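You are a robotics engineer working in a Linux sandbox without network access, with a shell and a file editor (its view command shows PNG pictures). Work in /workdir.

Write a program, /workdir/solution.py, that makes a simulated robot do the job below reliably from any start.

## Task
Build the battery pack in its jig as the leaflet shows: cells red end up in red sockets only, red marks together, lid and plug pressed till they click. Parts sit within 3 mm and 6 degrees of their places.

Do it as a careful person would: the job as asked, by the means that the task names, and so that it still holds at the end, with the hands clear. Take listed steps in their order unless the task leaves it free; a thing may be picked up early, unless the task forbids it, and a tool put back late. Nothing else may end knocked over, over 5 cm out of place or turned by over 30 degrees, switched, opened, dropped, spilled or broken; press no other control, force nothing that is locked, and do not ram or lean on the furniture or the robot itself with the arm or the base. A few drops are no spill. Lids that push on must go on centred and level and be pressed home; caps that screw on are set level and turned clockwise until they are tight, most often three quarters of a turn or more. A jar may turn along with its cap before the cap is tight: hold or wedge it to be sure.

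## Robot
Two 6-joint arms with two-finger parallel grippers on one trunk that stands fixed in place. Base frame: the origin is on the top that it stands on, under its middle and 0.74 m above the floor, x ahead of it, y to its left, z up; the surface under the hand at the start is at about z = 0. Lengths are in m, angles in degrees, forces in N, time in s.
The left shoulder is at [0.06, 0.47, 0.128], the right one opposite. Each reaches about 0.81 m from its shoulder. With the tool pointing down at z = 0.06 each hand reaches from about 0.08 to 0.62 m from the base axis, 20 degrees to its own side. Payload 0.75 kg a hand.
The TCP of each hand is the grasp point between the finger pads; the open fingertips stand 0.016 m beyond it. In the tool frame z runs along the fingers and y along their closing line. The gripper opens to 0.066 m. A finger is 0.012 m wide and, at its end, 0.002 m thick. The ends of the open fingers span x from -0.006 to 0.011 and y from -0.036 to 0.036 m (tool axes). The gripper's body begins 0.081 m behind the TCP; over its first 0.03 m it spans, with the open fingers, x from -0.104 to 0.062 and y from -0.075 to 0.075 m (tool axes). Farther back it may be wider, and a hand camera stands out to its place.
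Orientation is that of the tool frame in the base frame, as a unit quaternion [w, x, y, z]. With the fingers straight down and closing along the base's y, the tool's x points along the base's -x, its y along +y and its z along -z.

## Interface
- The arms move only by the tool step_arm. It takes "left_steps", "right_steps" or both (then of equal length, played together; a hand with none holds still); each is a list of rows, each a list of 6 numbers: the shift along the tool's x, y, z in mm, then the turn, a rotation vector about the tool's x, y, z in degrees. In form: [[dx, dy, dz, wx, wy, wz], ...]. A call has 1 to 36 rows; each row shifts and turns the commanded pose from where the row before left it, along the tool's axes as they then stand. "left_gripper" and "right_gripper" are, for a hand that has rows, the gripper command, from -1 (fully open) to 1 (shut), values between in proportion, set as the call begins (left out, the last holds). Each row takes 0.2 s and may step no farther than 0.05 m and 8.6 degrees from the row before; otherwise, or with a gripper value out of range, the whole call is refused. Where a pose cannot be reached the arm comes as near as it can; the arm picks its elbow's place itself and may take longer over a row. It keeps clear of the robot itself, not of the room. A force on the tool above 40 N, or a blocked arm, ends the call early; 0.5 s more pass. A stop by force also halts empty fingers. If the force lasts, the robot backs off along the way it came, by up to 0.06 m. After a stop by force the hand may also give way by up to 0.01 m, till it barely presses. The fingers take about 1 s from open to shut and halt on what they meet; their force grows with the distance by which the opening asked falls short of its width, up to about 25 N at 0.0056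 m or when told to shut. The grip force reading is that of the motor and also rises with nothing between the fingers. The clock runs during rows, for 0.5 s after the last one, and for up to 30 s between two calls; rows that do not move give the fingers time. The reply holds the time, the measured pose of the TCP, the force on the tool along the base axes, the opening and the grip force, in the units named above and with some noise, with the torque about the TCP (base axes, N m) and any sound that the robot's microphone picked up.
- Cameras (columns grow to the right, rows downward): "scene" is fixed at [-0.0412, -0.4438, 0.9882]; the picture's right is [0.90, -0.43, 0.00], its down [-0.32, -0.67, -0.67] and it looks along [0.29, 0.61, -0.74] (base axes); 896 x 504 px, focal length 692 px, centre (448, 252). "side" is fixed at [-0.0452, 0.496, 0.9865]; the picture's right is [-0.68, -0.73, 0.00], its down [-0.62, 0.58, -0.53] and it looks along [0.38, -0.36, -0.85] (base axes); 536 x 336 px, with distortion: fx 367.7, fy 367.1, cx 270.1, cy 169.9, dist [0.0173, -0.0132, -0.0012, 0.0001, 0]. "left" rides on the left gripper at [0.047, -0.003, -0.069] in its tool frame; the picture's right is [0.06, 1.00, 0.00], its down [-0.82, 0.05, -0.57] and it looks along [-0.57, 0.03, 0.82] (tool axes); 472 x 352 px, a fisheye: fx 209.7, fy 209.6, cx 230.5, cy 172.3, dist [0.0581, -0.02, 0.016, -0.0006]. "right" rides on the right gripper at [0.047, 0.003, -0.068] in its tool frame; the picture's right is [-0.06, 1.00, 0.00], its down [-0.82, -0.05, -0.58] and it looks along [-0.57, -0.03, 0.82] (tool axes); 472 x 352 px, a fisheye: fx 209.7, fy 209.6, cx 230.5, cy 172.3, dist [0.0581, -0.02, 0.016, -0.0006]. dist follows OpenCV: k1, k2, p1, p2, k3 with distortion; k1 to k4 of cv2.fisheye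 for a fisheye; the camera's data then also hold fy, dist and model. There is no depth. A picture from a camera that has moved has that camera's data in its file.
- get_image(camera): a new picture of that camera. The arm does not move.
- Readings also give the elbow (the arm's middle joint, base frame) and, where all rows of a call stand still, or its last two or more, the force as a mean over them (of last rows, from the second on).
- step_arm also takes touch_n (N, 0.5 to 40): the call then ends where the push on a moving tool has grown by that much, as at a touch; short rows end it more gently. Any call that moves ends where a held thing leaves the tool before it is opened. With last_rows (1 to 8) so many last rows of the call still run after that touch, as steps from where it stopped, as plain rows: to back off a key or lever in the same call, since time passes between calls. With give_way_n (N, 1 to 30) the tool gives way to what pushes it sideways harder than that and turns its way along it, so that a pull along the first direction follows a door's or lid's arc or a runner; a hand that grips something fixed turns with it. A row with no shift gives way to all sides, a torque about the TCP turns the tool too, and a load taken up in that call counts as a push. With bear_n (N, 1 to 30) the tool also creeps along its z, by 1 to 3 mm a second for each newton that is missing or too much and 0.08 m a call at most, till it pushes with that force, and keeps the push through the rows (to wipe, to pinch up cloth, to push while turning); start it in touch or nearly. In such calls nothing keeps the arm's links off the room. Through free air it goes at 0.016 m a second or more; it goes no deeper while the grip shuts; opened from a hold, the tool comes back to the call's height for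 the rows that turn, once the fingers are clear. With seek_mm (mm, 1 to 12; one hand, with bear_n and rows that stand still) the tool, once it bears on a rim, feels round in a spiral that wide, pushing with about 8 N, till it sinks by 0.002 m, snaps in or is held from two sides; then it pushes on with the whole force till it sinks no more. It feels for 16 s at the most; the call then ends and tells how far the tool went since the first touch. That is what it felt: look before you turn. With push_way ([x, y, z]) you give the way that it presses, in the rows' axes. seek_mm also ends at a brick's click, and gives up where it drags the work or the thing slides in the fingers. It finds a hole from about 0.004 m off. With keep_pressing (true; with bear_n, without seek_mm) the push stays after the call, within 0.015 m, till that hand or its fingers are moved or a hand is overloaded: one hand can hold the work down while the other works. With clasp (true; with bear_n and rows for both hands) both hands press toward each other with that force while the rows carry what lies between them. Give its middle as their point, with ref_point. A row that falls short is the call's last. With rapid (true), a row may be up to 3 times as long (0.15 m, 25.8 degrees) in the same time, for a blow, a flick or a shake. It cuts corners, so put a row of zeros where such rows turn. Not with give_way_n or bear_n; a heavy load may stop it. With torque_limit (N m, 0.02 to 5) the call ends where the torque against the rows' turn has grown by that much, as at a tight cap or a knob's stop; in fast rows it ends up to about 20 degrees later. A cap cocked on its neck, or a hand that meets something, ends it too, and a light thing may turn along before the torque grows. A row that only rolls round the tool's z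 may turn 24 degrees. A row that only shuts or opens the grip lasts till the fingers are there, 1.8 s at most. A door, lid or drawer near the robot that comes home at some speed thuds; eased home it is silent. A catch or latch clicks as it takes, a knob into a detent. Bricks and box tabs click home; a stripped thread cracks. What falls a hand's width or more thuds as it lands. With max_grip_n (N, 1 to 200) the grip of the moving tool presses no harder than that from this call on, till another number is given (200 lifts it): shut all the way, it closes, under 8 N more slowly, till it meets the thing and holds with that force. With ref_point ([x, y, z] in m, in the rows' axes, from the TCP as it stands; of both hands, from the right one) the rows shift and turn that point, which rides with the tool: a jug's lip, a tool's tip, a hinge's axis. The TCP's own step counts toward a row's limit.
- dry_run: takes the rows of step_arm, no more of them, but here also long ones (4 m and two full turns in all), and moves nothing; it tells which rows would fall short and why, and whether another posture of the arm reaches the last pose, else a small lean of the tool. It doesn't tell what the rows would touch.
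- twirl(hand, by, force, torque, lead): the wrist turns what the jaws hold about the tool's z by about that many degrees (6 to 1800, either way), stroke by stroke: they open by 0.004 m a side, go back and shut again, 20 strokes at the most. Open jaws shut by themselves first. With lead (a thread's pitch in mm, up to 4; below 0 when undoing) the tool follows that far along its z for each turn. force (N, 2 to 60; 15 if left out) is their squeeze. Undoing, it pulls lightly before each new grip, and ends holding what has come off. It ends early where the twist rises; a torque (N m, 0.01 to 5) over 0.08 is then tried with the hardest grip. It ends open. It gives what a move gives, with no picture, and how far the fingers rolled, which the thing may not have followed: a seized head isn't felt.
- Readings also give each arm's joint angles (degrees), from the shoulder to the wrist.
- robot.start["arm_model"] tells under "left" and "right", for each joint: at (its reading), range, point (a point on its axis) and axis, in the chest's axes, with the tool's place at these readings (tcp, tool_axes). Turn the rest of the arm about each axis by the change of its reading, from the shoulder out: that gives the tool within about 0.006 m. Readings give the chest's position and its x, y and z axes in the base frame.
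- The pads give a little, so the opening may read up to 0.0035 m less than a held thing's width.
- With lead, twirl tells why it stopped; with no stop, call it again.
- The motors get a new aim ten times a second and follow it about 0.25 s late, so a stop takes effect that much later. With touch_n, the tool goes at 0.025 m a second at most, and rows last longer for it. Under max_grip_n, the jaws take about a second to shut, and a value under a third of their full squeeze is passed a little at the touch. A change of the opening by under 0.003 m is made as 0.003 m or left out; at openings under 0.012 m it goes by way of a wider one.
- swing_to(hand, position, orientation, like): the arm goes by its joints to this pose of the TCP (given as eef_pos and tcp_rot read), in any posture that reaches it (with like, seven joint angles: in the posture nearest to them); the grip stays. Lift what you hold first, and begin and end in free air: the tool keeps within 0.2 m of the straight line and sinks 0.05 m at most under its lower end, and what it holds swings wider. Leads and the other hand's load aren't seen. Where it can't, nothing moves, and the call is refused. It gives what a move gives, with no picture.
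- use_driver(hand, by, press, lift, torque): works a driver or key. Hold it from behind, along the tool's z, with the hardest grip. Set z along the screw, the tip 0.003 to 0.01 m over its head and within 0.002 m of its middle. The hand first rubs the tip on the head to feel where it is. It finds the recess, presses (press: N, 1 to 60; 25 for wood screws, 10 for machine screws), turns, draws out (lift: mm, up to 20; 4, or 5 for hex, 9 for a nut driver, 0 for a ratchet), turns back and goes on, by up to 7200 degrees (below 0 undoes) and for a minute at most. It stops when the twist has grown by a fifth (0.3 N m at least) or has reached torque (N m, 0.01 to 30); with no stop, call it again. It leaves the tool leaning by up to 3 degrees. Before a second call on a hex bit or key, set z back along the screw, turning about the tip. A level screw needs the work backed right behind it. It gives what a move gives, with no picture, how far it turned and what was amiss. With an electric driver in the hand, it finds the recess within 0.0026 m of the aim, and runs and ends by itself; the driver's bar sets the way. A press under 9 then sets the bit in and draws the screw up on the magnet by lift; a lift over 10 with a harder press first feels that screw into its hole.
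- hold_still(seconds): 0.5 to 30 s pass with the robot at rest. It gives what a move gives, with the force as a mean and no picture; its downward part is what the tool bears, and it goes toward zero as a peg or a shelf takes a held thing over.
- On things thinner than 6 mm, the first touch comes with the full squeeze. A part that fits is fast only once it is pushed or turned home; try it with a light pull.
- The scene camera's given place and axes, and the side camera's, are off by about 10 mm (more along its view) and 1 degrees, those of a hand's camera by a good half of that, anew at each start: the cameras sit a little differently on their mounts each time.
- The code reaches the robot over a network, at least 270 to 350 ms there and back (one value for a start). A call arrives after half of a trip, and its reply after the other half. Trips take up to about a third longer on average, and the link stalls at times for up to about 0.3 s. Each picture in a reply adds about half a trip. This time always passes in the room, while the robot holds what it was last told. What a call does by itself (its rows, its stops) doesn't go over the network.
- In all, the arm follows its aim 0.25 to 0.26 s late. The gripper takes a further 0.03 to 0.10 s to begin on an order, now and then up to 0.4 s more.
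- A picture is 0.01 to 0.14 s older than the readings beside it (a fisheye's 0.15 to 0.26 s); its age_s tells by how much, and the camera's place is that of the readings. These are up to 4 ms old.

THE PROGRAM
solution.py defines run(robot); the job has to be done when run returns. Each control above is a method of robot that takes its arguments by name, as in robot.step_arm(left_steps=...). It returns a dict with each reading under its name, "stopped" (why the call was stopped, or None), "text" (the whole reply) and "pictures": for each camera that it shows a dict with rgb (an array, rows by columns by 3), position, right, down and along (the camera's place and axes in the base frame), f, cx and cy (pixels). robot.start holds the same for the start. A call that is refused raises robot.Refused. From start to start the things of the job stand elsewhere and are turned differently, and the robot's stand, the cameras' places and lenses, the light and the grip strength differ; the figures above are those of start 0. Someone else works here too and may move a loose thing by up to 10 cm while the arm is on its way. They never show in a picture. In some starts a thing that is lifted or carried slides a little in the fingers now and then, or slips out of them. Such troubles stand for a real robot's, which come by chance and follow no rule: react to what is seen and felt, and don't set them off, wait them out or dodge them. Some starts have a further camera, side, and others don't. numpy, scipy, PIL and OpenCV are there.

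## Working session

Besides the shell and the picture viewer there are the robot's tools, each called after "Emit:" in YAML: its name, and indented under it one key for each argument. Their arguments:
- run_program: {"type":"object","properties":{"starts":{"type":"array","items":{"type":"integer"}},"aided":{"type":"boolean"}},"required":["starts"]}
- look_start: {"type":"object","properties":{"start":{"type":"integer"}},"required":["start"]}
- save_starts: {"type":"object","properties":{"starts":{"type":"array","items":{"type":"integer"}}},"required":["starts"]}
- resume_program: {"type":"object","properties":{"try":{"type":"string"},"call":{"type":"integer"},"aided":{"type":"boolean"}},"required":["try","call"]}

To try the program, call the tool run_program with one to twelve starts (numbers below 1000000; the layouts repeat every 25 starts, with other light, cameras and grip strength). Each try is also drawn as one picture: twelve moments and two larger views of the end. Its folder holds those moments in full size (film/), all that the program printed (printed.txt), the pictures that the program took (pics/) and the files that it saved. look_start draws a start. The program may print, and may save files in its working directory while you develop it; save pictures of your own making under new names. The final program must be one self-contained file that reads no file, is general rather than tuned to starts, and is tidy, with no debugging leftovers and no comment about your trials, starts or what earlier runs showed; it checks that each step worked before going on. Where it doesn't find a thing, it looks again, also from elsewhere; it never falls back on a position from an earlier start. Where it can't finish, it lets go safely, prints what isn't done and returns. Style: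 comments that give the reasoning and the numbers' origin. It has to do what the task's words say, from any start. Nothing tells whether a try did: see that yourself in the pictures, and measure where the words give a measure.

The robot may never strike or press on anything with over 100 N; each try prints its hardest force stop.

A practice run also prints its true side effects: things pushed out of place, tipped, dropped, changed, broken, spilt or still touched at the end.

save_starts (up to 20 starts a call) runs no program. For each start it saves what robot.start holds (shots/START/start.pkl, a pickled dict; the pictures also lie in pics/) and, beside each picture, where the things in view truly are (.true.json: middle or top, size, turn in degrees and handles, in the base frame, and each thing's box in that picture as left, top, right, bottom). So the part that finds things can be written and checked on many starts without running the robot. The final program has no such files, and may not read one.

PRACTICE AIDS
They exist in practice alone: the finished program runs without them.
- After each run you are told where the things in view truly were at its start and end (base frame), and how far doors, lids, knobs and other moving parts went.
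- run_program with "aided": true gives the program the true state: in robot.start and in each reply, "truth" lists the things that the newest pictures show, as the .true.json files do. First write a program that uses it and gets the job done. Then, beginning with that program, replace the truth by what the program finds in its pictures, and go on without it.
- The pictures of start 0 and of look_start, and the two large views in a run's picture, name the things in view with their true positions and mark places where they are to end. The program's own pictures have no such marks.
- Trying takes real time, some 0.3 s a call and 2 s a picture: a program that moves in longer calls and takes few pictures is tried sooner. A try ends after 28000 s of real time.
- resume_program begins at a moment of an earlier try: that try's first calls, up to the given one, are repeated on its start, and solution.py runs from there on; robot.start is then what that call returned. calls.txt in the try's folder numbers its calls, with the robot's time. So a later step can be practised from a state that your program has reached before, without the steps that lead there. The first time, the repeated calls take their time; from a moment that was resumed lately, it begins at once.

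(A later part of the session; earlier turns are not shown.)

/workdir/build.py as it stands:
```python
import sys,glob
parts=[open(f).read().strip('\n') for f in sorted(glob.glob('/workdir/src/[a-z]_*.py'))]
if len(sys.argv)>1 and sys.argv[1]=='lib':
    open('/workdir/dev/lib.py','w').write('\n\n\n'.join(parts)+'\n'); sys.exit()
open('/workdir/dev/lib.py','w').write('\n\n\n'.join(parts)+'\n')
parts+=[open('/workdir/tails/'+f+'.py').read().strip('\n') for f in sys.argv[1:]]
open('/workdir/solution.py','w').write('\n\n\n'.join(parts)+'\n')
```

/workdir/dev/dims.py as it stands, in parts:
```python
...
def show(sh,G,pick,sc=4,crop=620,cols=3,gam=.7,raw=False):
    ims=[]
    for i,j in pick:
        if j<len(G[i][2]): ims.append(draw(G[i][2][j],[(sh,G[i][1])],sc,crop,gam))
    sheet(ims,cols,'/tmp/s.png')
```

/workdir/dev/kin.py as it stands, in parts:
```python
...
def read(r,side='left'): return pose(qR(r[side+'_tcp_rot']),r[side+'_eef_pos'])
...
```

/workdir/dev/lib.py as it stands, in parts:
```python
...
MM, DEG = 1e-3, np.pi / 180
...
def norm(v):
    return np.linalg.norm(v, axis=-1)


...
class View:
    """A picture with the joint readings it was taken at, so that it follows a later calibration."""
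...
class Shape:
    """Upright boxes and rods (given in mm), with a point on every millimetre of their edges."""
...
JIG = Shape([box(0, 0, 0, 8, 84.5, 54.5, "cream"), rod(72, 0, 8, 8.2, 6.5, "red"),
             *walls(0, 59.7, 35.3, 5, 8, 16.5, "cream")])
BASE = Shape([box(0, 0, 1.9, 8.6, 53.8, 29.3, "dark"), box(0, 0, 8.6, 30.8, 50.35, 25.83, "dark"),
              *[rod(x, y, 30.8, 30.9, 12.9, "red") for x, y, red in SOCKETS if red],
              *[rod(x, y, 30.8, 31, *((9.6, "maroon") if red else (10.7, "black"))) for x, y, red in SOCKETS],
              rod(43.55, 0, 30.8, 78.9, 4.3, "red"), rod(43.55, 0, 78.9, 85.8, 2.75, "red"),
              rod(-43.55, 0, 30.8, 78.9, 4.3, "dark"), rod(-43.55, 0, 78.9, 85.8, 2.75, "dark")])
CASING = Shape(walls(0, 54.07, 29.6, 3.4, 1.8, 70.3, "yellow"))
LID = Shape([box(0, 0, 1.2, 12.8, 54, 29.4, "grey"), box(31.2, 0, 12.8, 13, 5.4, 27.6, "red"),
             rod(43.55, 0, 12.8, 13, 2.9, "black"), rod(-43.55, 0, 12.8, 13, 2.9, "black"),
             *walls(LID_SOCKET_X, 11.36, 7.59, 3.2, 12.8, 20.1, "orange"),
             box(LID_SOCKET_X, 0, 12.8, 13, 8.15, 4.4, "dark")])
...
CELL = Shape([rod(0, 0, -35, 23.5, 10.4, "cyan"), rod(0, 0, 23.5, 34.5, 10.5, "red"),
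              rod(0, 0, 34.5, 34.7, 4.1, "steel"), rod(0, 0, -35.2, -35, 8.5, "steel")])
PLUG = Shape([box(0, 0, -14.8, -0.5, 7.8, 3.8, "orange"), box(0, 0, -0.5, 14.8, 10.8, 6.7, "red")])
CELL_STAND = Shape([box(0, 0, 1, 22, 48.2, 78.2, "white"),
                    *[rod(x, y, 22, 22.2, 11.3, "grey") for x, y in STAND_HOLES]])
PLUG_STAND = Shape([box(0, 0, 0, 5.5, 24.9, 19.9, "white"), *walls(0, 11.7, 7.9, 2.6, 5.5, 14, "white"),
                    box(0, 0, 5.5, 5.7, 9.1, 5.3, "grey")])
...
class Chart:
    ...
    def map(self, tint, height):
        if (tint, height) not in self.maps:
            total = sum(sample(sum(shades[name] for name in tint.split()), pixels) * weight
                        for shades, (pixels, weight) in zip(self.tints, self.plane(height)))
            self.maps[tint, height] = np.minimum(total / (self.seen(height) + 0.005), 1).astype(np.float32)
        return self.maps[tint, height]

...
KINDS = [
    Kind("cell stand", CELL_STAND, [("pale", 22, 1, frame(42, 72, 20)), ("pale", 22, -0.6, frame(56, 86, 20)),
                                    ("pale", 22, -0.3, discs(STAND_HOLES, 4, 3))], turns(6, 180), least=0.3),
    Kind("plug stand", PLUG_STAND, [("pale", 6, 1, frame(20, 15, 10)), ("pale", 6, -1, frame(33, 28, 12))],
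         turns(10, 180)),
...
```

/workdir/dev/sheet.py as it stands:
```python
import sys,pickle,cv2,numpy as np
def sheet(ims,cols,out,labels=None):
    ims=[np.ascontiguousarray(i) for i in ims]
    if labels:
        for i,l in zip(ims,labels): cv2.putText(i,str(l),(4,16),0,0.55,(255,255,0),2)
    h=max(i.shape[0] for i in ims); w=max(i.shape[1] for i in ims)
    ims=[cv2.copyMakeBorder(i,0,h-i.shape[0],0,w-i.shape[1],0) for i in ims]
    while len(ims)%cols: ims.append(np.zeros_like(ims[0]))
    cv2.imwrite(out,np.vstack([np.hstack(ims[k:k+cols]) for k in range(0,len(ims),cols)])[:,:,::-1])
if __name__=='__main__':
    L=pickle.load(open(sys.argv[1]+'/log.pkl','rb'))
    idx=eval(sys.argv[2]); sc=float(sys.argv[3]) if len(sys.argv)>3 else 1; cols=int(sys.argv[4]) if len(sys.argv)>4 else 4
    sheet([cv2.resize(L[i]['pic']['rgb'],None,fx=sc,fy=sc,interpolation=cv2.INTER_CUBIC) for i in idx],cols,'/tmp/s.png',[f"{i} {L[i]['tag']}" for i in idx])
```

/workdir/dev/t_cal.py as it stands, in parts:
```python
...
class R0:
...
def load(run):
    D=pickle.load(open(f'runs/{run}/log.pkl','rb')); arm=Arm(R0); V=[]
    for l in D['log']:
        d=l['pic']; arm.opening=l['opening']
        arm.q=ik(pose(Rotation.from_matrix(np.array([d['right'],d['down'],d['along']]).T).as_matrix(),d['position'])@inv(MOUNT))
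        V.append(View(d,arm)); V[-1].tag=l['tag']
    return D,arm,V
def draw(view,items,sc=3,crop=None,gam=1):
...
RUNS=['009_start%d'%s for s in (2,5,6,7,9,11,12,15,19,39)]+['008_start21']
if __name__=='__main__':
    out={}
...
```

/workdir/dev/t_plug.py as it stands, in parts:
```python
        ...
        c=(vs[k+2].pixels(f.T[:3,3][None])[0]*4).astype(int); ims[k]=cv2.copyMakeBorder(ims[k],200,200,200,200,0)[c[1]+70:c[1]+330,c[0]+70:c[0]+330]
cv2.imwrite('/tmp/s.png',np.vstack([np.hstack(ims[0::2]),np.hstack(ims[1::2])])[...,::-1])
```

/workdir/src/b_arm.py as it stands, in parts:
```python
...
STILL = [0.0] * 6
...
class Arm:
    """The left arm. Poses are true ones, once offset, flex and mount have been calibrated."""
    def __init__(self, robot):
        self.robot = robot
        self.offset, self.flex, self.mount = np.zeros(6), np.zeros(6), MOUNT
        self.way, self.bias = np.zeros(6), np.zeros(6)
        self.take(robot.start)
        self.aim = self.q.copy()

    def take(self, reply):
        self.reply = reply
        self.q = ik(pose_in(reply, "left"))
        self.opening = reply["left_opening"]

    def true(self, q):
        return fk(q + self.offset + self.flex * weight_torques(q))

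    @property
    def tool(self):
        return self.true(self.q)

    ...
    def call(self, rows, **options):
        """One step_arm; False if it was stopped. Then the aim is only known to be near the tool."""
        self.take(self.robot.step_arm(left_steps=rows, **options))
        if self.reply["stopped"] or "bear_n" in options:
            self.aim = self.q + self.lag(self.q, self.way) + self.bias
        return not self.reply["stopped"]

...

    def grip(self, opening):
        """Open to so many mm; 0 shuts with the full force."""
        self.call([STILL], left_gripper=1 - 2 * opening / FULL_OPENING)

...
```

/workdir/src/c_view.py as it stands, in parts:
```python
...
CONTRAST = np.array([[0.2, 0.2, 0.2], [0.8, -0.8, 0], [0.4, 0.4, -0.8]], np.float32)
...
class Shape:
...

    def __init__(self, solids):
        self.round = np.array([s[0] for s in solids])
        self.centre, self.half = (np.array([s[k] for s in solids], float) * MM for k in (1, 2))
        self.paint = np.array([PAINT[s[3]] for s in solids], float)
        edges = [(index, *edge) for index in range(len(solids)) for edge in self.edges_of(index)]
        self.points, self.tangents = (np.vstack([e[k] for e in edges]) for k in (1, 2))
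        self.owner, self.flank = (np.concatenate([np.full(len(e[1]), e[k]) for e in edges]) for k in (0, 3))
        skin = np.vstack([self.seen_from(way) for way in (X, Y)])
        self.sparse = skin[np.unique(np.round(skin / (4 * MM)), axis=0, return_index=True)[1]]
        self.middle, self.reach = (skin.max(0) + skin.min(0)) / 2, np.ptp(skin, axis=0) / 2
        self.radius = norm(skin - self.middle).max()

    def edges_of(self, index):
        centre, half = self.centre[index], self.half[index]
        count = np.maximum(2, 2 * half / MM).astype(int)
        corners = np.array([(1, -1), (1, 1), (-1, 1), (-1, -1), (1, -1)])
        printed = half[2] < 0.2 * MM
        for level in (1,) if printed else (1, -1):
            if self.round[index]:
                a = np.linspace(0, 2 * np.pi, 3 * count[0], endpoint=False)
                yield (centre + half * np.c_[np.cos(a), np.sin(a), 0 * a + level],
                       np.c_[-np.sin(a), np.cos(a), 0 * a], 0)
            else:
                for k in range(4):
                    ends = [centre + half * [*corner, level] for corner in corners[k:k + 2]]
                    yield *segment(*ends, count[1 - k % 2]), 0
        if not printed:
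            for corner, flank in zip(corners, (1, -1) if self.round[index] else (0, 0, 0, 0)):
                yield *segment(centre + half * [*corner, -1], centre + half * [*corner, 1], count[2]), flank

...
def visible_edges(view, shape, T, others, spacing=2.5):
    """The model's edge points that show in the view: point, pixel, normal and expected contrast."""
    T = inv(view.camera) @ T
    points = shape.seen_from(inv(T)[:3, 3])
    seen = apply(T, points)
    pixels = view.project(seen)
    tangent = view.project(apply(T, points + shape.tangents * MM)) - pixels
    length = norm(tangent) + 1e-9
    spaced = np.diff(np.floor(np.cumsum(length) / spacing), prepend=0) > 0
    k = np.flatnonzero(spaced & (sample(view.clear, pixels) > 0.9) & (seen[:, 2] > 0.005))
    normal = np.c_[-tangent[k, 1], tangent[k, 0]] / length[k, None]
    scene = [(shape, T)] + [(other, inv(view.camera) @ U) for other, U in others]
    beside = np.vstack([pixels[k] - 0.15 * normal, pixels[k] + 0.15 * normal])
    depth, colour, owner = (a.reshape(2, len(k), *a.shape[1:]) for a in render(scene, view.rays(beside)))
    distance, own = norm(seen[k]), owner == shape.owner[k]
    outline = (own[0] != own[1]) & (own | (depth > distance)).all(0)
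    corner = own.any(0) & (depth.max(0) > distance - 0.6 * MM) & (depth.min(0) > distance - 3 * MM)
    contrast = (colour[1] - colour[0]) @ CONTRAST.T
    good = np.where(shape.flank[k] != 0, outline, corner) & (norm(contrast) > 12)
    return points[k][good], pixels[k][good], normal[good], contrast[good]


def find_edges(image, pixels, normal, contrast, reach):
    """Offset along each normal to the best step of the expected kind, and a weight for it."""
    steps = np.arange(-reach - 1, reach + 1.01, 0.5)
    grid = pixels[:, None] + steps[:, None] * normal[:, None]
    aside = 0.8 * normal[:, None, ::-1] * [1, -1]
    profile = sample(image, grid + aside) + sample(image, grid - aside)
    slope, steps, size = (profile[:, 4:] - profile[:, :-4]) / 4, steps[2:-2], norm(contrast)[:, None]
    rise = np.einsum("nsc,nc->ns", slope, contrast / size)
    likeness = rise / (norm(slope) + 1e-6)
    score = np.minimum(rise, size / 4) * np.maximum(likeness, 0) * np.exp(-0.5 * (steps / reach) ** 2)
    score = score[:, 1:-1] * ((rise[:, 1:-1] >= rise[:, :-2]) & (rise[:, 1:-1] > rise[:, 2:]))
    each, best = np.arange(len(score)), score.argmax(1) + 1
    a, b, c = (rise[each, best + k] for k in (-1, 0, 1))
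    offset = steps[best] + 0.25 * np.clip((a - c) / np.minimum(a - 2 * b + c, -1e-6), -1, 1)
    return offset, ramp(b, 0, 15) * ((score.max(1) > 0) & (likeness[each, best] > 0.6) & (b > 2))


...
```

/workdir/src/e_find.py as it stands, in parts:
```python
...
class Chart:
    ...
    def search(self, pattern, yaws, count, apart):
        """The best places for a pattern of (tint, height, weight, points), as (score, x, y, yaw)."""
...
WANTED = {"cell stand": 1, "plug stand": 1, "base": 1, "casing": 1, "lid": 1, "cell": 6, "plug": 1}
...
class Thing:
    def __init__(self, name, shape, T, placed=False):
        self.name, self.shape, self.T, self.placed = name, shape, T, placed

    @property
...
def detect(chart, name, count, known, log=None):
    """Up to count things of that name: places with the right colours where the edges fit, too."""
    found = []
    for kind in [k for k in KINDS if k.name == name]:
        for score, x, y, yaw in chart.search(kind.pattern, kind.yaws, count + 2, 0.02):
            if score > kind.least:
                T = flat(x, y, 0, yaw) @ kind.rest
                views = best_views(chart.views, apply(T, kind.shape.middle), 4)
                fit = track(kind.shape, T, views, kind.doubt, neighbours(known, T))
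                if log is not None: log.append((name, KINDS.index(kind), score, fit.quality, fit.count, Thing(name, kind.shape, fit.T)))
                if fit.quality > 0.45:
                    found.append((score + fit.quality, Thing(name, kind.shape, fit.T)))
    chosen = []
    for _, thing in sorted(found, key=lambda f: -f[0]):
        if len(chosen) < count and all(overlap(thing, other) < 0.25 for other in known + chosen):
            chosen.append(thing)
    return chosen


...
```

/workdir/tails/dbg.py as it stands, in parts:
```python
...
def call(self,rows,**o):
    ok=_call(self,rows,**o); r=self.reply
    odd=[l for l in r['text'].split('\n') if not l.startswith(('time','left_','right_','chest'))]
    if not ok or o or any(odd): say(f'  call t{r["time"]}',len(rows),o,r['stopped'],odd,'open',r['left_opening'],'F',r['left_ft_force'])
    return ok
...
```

View /workdir/runs/012_start7/film.png

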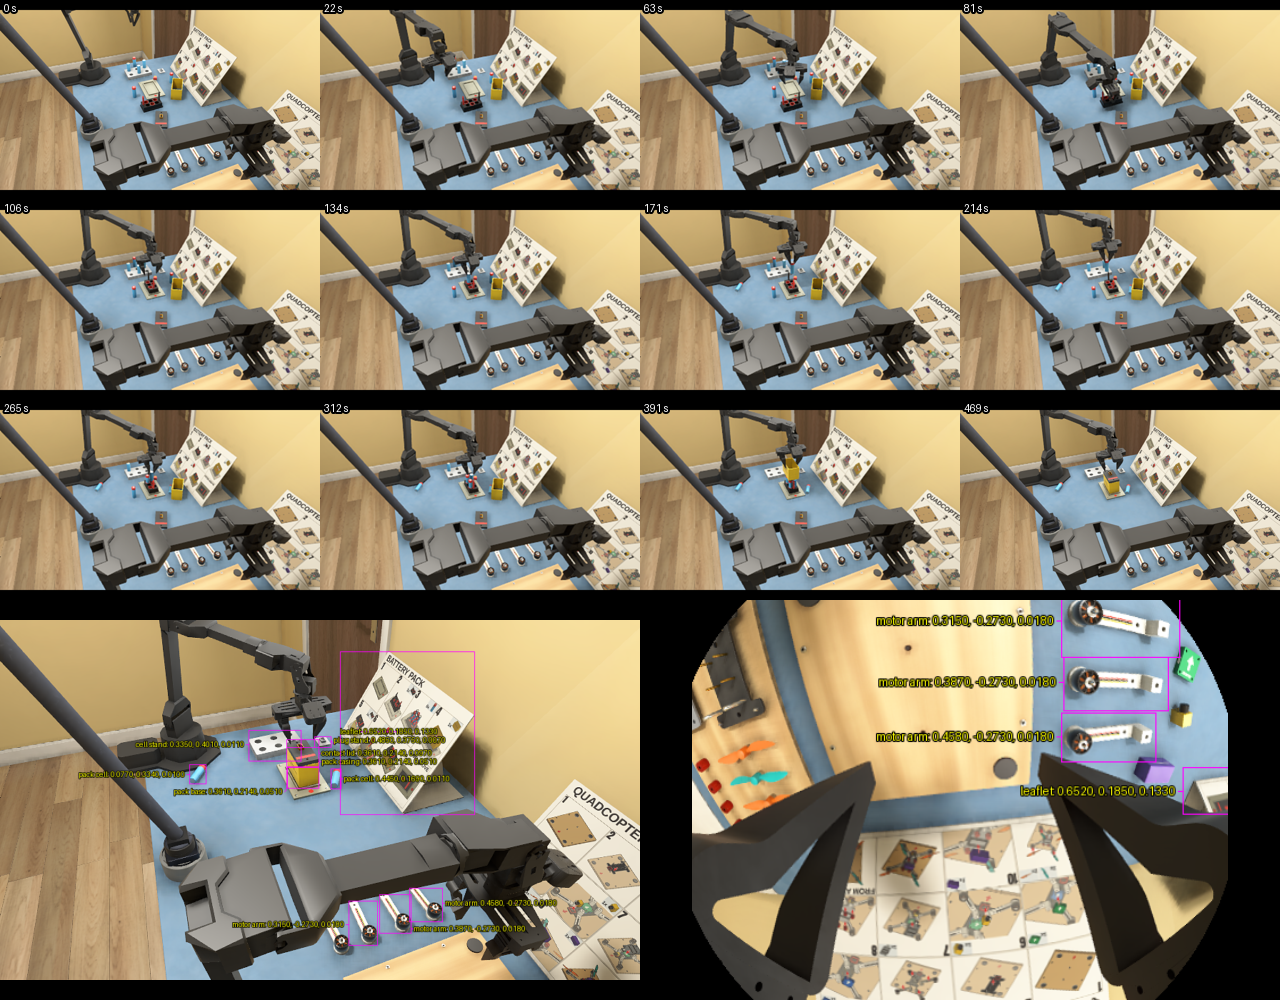

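```bash
cd /workdir && sed -i "s/'right_','chest'))/'right_','chest','left joints'))/; s/if not ok or o or any(odd)/if not ok or (o and 'left_gripper' not in o) or any(odd)/" tails/dbg.py; sed "s/\"left joints allow[^\"]*\"//" runs/012_start7/log.txt | tail -n +75 | grep -v 'None \[\]' | grep -v "^  fit" | cut -c1-200; grep "^  fit" runs/012_start7/log.txt | grep -E "casing|lid|plug|pic(2[6-9]|3[0-3]) |pic5[5-9]|pic6" | cut -c1-120
```

```text
above [ -0.2  -0.4 -28.7   0.1   0.7  -0.1] [-0.2, -0.8, -5.2]
down 23 [ -2.1  -0.1 -20.7   0.1  -0.3  -0.1] [0.1, -1.0, 3.4]
down 20 [ -0.4   0.7 -20.3   0.3   0.    0.3] [-1.3, 0.8, 5.4]
down 17 [  0.2   0.7 -19.7   0.2   0.1   0.5] [0.8, -2.0, 10.4]
seat 13 [  3.4   1.3 -19.1   0.4   0.7   0.9] [-0.7, -2.6, 12.6]
seat 13 [  6.9   2.3 -17.9   0.8   1.3   1.1] [1.3, -3.5, 12.5]
placed cell [0. 0. 0. 0. 0. 0.]
CELL 0 12.3 True
above [-0.6 -0.  27.8 -0.3 -0.9 -0.1] [4.6, -3.1, -1.8]
down 23 [-1.1  1.  24.3 -0.1 -0.   0.4] [-4.1, 3.2, -1.8]
down 20 [-1.8  0.7 19.9  0.   0.1  0.1] [0.1, -0.4, 1.8]
down 17 [-1.9  0.6 18.3  0.   0.1  0.1] [0.4, -0.2, 6.9]
seat 13 [ 1.1 -1.  17.2 -0.1 -0.7  0.2] [1.9, -2.8, 12.3]
seat 13 [ 3.9 -2.8 16.6 -0.  -1.4  0.4] [3.0, -4.3, 11.6]
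placed cell [0. 0. 0. 0. 0. 0.]
CELL -25 -12.3 True
above [-0.8 -1.  27.1  0.7 -0.2  0.2] [-1.1, 0.2, 2.1]
down 23 [ 0.3  0.1 23.7 -0.4 -0.1 -0.4] [-4.4, 2.6, -1.1]
down 20 [-0.5  0.7 21.7 -0.1  0.2 -0.4] [4.2, -3.8, 0.3]
down 17 [ 0.6 -0.1 19.2 -0.  -0.2 -0.3] [4.9, -4.1, 0.0]
seat 13 [ 1.2  0.2 12.7 -0.3 -0.1 -0.5] [0.8, 1.0, 1.2]
seat 13 [ 1.2  0.3 12.3 -0.2 -0.1 -0.5] [-0.1, 0.7, -0.7]
placed cell [ 0.   0.5 -3.3  0.1 -0.1 -0. ]
CELL -25 12.3 False
above [ -1.6  -0.2 -28.9   0.3   0.2  -0.2] [5.0, -3.8, -1.3]
down 23 [ -0.2   0.2 -24.4   0.3   0.2   0.1] [-0.2, -0.7, 1.5]
down 20 [ -0.4  -0.2 -21.1   0.4   0.2   0. ] [0.1, 0.1, 1.7]
down 17 [  0.1  -0.7 -18.5   0.4   0.2  -0. ] [0.5, -0.4, 2.8]
seat 13 [  0.8  -1.  -14.6   0.3   0.2   0.1] [-0.3, 0.1, 2.4]
seat 13 [  0.8  -1.  -14.3   0.3   0.2   0.1] [0.8, -1.0, 1.9]
placed cell [-0.8 -0.8  0.7  0.3 -0.2 -0. ]
CELL 25 -12.3 True
above [-2.2  0.7 26.4  0.3 -0.6 -0. ] [4.7, -4.5, -1.7]
down 23 [ 0.   0.1 25.2  0.3 -0.3 -0.1] [-3.8, 4.9, -0.8]
down 20 [ 0.2  0.4 21.4  0.  -0.3 -0. ] [0.3, 0.5, 1.5]
down 17 [ 0.8  0.5 18.8  0.1 -0.4 -0. ] [-0.2, -0.5, 1.7]
seat 13 [ 1.4  0.3 15.   0.1 -0.4  0. ] [-0.6, 0.3, 2.3]
seat 13 [ 1.4  0.1 14.2 -0.  -0.2  0. ] [-0.4, 1.9, 1.0]
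placed cell [ 0.1  1.2 -2.8  0.1 -0.1  0. ]
CELL 25 12.3 False
above [ -1.   -0.3 -28.7  -0.1   0.3   0. ] [0.0, -1.0, -4.4]
down 23 [ -2.    1.  -23.1   0.1  -0.1  -0.2] [-0.3, -0.1, 1.3]
down 20 [ -1.9   2.4 -20.5   0.1  -0.3   0.3] [-1.7, 1.1, 4.6]
down 17 [ -0.9   1.7 -20.3   0.1   0.1   0.4] [0.5, -0.6, 9.7]
  call t352.3 3 {'bear_n': 10, 'seek_mm': 4} stopped in row 3 (left hand): it sank and bears again, or is held from two sides; the commanded pose is now the measured one [, 'the left tool went since t
seek [ 1.3 -0.1  1.6  0.8  1.1  0. ] [-1.1, 1.5, 5.1]
seat 13 [  2.2  -0.4 -14.5   0.8   1.4   0.2] [-0.6, -0.2, -4.4]
seat 13 [  2.3  -0.3 -14.7   0.8   1.4   0.2] [-1.8, 0.9, 0.9]
placed cell [-1.4 -0.3 -0.7  0.6  0.2 -0. ]
PLAN casing 1.3 [ -40.2   42.1   56.6   -0.4   81.4 -101. ] [-42.3  13.2 101.    0.1  67.5  48.8]
above [-0.8  0.5 27.7  0.6  0.2 -0.2] [2.1, -1.9, -3.4]
down 23 [-0.7 -1.3 23.3 -0.2  0.   0. ] [-0.5, -0.3, 3.0]
down 20 [-0.7 -0.2 21.6  0.  -0.2  0.2] [1.1, -1.0, 4.6]
down 17 [-0.2  0.4 21.3  0.1 -0.3  0.2] [-0.5, 2.0, 7.4]
  call t406.9 3 {'bear_n': 10, 'seek_mm': 4} stopped in row 3 (left hand): it sank and bears again, or is held from two sides; the commanded pose is now the measured one [, 'the left tool went since t
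seek [ 1.   1.6 -1.6  0.3 -0.3  0.3] [-0.4, 1.2, 2.4]
seat -3 [ 1.2  1.9 -1.7  0.4 -0.5  0.1] [-0.4, 0.5, 10.5]
seat -3 [ 1.2  2.  -1.7  0.4 -0.5  0.1] [-1.2, 1.3, 11.2]
placed casing [ 1.2  1.5 -1.6  0.2 -1.2 -0.1]
PLAN lid 2.3 [-61.3  47.2  56.7  -8.7  70.3  54. ] [-38.1   7.7 104.2  -8.7  64.1  56.3]
above [ 0.1 -0.5 12.3  0.2 -0.4  0. ] [1.6, -1.7, 1.0]
down 8 [ 0.4 -1.   9.4  0.  -0.3 -0.2] [2.0, -0.3, 1.4]
down 5 [-0.  -0.8  6.3  0.1 -0.2 -0. ] [0.9, 0.0, 1.7]
down 2 [ 0.4 -0.7  3.7  0.2 -0.3  0.1] [1.3, -1.2, 2.2]
seat -3 [ 1.  -0.6 -0.6  0.4 -0.5  0.1] [1.5, -0.4, 3.2]
seat -3 [ 1.5 -0.1 -1.4  0.5 -0.8  0.2] [1.6, 0.5, 7.2]
placed lid [ 0.8 -0.1 -1.1  0.8 -0.9  0.1]
press 0 [-0.2 -0.2 -0.7  0.1  0.3 -0.4] [-0.2, -0.5, 2.7]
press 4 [-0.4  0.5  0.7 -0.3 -0.1 -0.4] [0.0, -1.2, 13.5]
press 8 [-0.4  0.6  0.8 -0.4 -0.3 -0.4] [-0.7, 0.1, 15.9]
  call t461.1 7 {} None [, 'heard: snap'] open 0.0259 F [-4.4, 4.1, 22.6]
press 12 [ 0.1  0.5  1.8 -0.4 -0.3 -0.4] [-4.4, 4.1, 22.6]
press 16 [ 0.1  0.9  1.9 -0.6 -0.6 -0.3] [-6.4, 5.6, 27.9]
press 20 [ 0.2  0.9  1.8 -1.2 -0.9 -0.2] [-7.9, 6.8, 33.3]
Traceback (most recent call last):
  File "solution.py", line 1213, in run
    g,T=best(job,pl,plug_grasps(),[lid.T@r for r in rels]); job.pick(pl,g); put(job,lid,inv(lid.T)@T,14,2,34)
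        ~~~~^^^^^^^^^^^^^^^^^^^^^^^^^^^^^^^^^^^^^^^^^^^^^^
  File "solution.py", line 1189, in best
    (g,T),c=cheapest([(g,T) for g in G if g.firm for T in targets],lambda o:o[0].cost,cost); say('PLAN',th.name,round(c,1),ik(th.T@g.T)/DEG,ik(T@g.T)/DEG); return g,T
    ^^^^^
TypeError: cannot unpack non-iterable NoneType object

  fit cell pic26 q0.16 n89 [ 0.1  0.6 -1.9 -0.1  0.   0. ] at [338.7 210.   51.8]
  fit cell pic27 q0.77 n107 [-0.5 -0.1  0.5 -0.1  0.2  0. ] at [486.  226.3  35. ]
  fit cell pic28 q0.74 n118 [ 0.   0.1  0.1 -0.  -0.   0. ] at [486.  226.4  35.1]
  fit cell(held) pic29 q0.77 n106 [-0.6  0.1  0.2 -0.6  0.2  0. ] at [485.3 227.2  63.6]
  fit base pic30 q0.71 n244 [ 0.7  0.2 -0.1  0.1  0.1 -0.7] at [350.9 210.4  10.4]
  fit cell(held) pic30 q0.77 n107 [ 0.1  0.  -0.5  0.4  0.1 -0. ] at [362.1 211.5 143.1]
  fit base pic31 q0.62 n291 [ 0.2 -0.2  0.8  0.1 -0.1 -0.2] at [351.1 210.2  11.2]
  fit cell(held) pic31 q0.70 n105 [ 0.1 -0.3 -0.1 -0.5 -0.1  0. ] at [364.9 209.7  79.6]
  fit cell pic32 q0.16 n93 [ 0.5 -1.4  1.9  0.2 -0.  -0. ] at [364.6 207.4  55.9]
  fit cell pic33 q0.75 n100 [ 0.4  0.2 -0.2 -0.2 -0.3  0. ] at [334.3 487.7  35.8]
  fit base pic55 q0.47 n112 [ 1.1 -0.4 -0.   0.   0.  -0.2] at [350.8 209.6  10.5]
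  fit cell(held) pic55 q0.51 n86 [ 0.1  0.2  0.   0.2 -0.1 -0. ] at [363.3 184.4  79.5]
  fit cell pic56 q0.97 n88 [-0.1  1.4  0.8 -0.  -0.7 -0. ] at [363.4 184.8  53.4]
  fit casing pic57 q0.74 n486 [ 2.4 -2.1  1.5  0.2 -0.3 -1.2] at [473.1 114.    0.8]
  fit casing pic58 q0.76 n594 [ 0.1  0.  -0.3  0.1 -0.1 -0.1] at [473.2 114.    0.5]
  fit casing(held) pic59 q0.70 n614 [-4.2  1.   0.2 -0.3  0.3  1.3] at [467.9 118.2  30.4]
  fit base pic60 q0.65 n181 [-0.9  0.1  0.4  0.1  0.2  0.2] at [349.9 209.6  10.9]
  fit casing(held) pic60 q0.65 n614 [-0.  -0.   0.   0.1  0.4 -0.2] at [349.6 208.7 106.8]
  fit base pic61 q0.33 n195 [ 0.   0.2 -0.3  0.  -0.   0.2] at [349.9 209.8  10.6]
  fit casing(held) pic61 q0.52 n516 [ 0.1 -0.1  0.  -0.1 -0.1  0. ] at [351.9 210.7  46.6]
  fit casing pic62 q0.83 n432 [ 1.4 -1.2 -1.7 -1.2 -0.2 -0. ] at [351.5 208.3  16.8]
  fit lid pic63 q0.89 n317 [-0.1  0.5  1.3  0.2 -0.1  0. ] at [310.1 -44.5   0.9]
  fit lid pic64 q0.84 n520 [ 0.3 -0.8 -0.2 -0.  -0.1 -0. ] at [310.3 -45.3   0.7]
  fit lid(held) pic65 q0.72 n568 [-0.1 -0.3  0.3 -0.2  0.3  0. ] at [309.2 -44.2  28.2]
  fit base pic66 q0.00 n0 [0. 0. 0. 0. 0. 0.] at [349.9 209.6  10.9]
  fit lid(held) pic66 q0.76 n547 [-0.   0.  -0.   0.1  0.  -0. ] at [355.  205.3 120.5]
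  fit base pic67 q0.48 n65 [-0.   0.9  0.  -0.  -0.   0.1] at [349.9 210.6  10.9]
  fit lid(held) pic67 q0.78 n569 [-0.   0.2  0.1 -0.   0.  -0. ] at [351.6 208.5 101.1]
  fit lid pic68 q0.82 n532 [-0.1 -0.8 -1.2 -1.  -0.8  0.1] at [351.6 208.1  87.7]
  fit lid pic69 q0.92 n444 [ 0.3  0.4 -1.2 -0.2 -0.2 -0.1] at [351.9 208.5  86.5]
```

```bash
cd /workdir && cat > dev/show.py <<'E'
"""python dev/show.py RUN pic,pic,... [scale] [cols] [crop]  -> /tmp/s.png with the logged fits drawn"""
from t_cal import *
SH=dict(jig=JIG,base=BASE,casing=CASING,lid=LID,cell=CELL,plug=PLUG); SH['cell stand']=CELL_STAND; SH['plug stand']=PLUG_STAND
def loadrun(run):
    import glob
    D=pickle.load(open(glob.glob(f'/workdir/runs/{run}*/log.pkl')[0],'rb')); arm=Arm(R0); arm.mount,arm.offset,arm.flex=D['cal']
    def view(i):
        p=D['pics'][i]; arm.q=p['q']; arm.opening=p['opening']; return View(p['pic'],arm)
    return D,arm,view
def shp(s): return SH[s] if isinstance(s,str) else Shape(s)
if __name__=='__main__':
    D,arm,view=loadrun(sys.argv[1]); sc=float(sys.argv[3]) if len(sys.argv)>3 else 1.5; cols=int(sys.argv[4]) if len(sys.argv)>4 else 2; crop=int(sys.argv[5]) if len(sys.argv)>5 else None
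    ims=[]
    for i in map(int,sys.argv[2].split(',')):
        im=draw(view(i),[(shp(n),T,[(shp(m),U) for m,U in o]) for n,T,o in D['pics'][i]['fits']],sc=sc,crop=crop).copy()
        cv2.putText(im,str(i),(5,20),0,.7,(255,255,0),2); ims.append(im)
    while len(ims)%cols: ims.append(ims[0]*0)
    cv2.imwrite('/tmp/s.png',np.vstack([np.hstack(ims[k:k+cols]) for k in range(0,len(ims),cols)])[...,::-1])
E
python dev/show.py 012_start7 57,58,59,61 1.4 2
```

```text
(no output)
```

View /tmp/s.png

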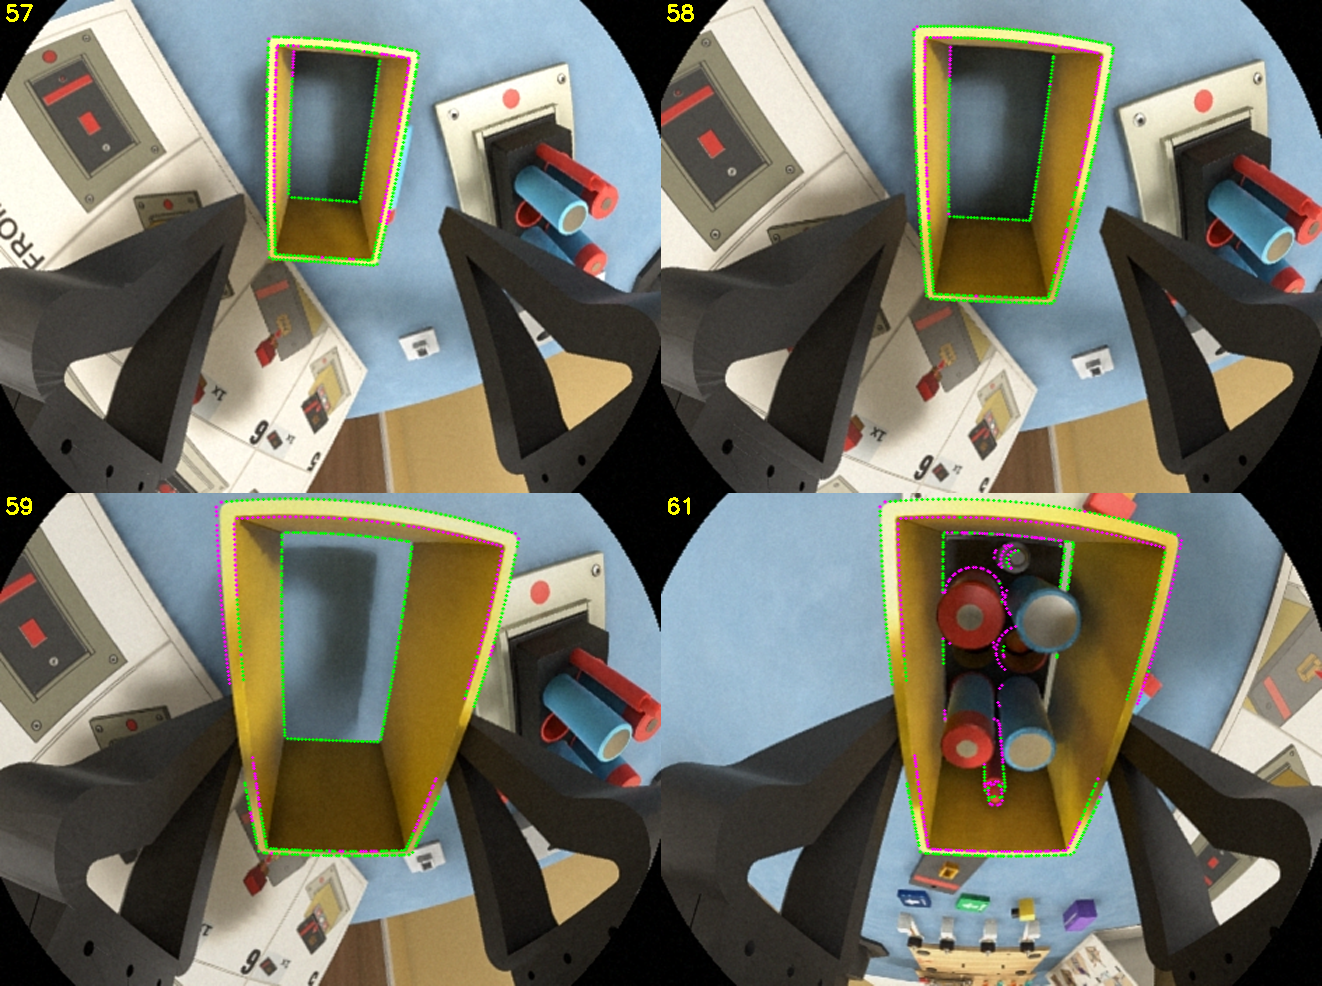

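```bash
cd /workdir
python - <<'E'
p='/workdir/src/c_view.py'; s=open(p).read()
s=s.replace("""    def __init__(self, solids):
""","""    def __init__(self, solids):
        self.solids = solids
""")
s=s.replace("""    def edges_of(self, index):""","""    def joined(self, part, T):
        \"\"\"This shape with another one in it, which must stand square to it (or be round).\"\"\"
        return Shape(self.solids + [(round_, T[:3, :3] @ centre + T[:3, 3] / MM, half, paint)
                                    for round_, centre, half, paint in part.solids])

    def edges_of(self, index):""")
s=s.replace("""    contrast = (colour[1] - colour[0]) @ CONTRAST.T
""","""    contrast = (colour[1] - colour[0]) @ CONTRAST.T
    contrast[norm(np.cross(*colour)) < 1, 1:] = 0  # between faces of one paint, gloss makes the hue unsure
""")
s=s.replace("likeness = rise / (norm(slope) + 1e-6)","likeness = rise / (norm(slope * (contrast != 0)[:, None]) + 1e-6)")
open(p,'w').write(s)
p='/workdir/src/e_find.py'; s=open(p).read()
s=s.replace("""    def __init__(self, name, shape, T, placed=False):
        self.name, self.shape, self.T, self.placed = name, shape, T, placed
""","""    def __init__(self, name, shape, T):
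        self.name, self.shape, self.T = name, shape, T
""")
s=s.replace("chart.search(kind.pattern, kind.yaws, count + 2, 0.02)","chart.search(kind.pattern, kind.yaws, WANTED[name] + 2, 0.02)")
open(p,'w').write(s)
p='/workdir/src/b_arm.py'; s=open(p).read()
s=s.replace("""        self.way, self.bias = np.zeros(6), np.zeros(6)
""","""        self.way, self.bias = np.zeros(6), np.zeros(6)
        self.clicked = False
""").replace("""        self.opening = reply["left_opening"]
""","""        self.opening = reply["left_opening"]
        heard = reply["text"].partition("heard:")[2].partition("\\n")[0]
        self.clicked |= "snap" in heard or "click" in heard
""").replace("""    def grip(self""","""    def seek(self, radius):
        \"\"\"Bear straight down and feel round, so many mm wide, till what is held sinks in.\"\"\"
        self.call([STILL] * 3, bear_n=9, seek_mm=radius, push_way=[float(v) for v in -self.tool[2, :3]])

    def grip(self""")
open(p,'w').write(s)
E
python build.py lib; python dev/t_cal.py >/dev/null; python dev/t_det.py 2>&1 | tail -32
```

```text
Traceback (most recent call last):
  File "/workdir/dev/t_det.py", line 5, in <module>
    tr,arm,V,jig,table=ready(run); A=align(run,tr,jig); t0=time.time()
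                       ~~~~~^^^^^
  File "/workdir/dev/dims.py", line 5, in ready
    D,arm,V=load(run); arm.mount,arm.offset,arm.flex,jig,table=CAL[run]
            ~~~~^^^^^
  File "/workdir/dev/t_cal.py", line 8, in load
    D=pickle.load(open(f'runs/{run}/log.pkl','rb')); arm=Arm(R0); V=[]
                                                         ~~~^^^^
  File "/workdir/dev/lib.py", line 182, in __init__
    self.take(robot.start)
    ~~~~~~~~~^^^^^^^^^^^^^
  File "/workdir/dev/lib.py", line 189, in take
    heard = reply["text"].partition("heard:")[2].partition("\n")[0]
            ~~~~~^^^^^^^^
KeyError: 'text'Traceback (most recent call last):
  File "/workdir/dev/t_cal.py", line 49, in <module>
    D,arm,V,jig,table=boot(run); out[run]=(arm.mount,arm.offset,arm.flex,jig,table)
                      ~~~~^^^^^
  File "/workdir/dev/t_cal.py", line 30, in boot
    D,arm,V=load(run); t0=time.time(); S=V[:9]; table=table_colour(S)
            ~~~~^^^^^
  File "/workdir/dev/t_cal.py", line 8, in load
    D=pickle.load(open(f'runs/{run}/log.pkl','rb')); arm=Arm(R0); V=[]
                                                         ~~~^^^^
  File "/workdir/dev/lib.py", line 182, in __init__
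    self.take(robot.start)
    ~~~~~~~~~^^^^^^^^^^^^^
  File "/workdir/dev/lib.py", line 189, in take
    heard = reply["text"].partition("heard:")[2].partition("\n")[0]
            ~~~~~^^^^^^^^
KeyError: 'text'
```

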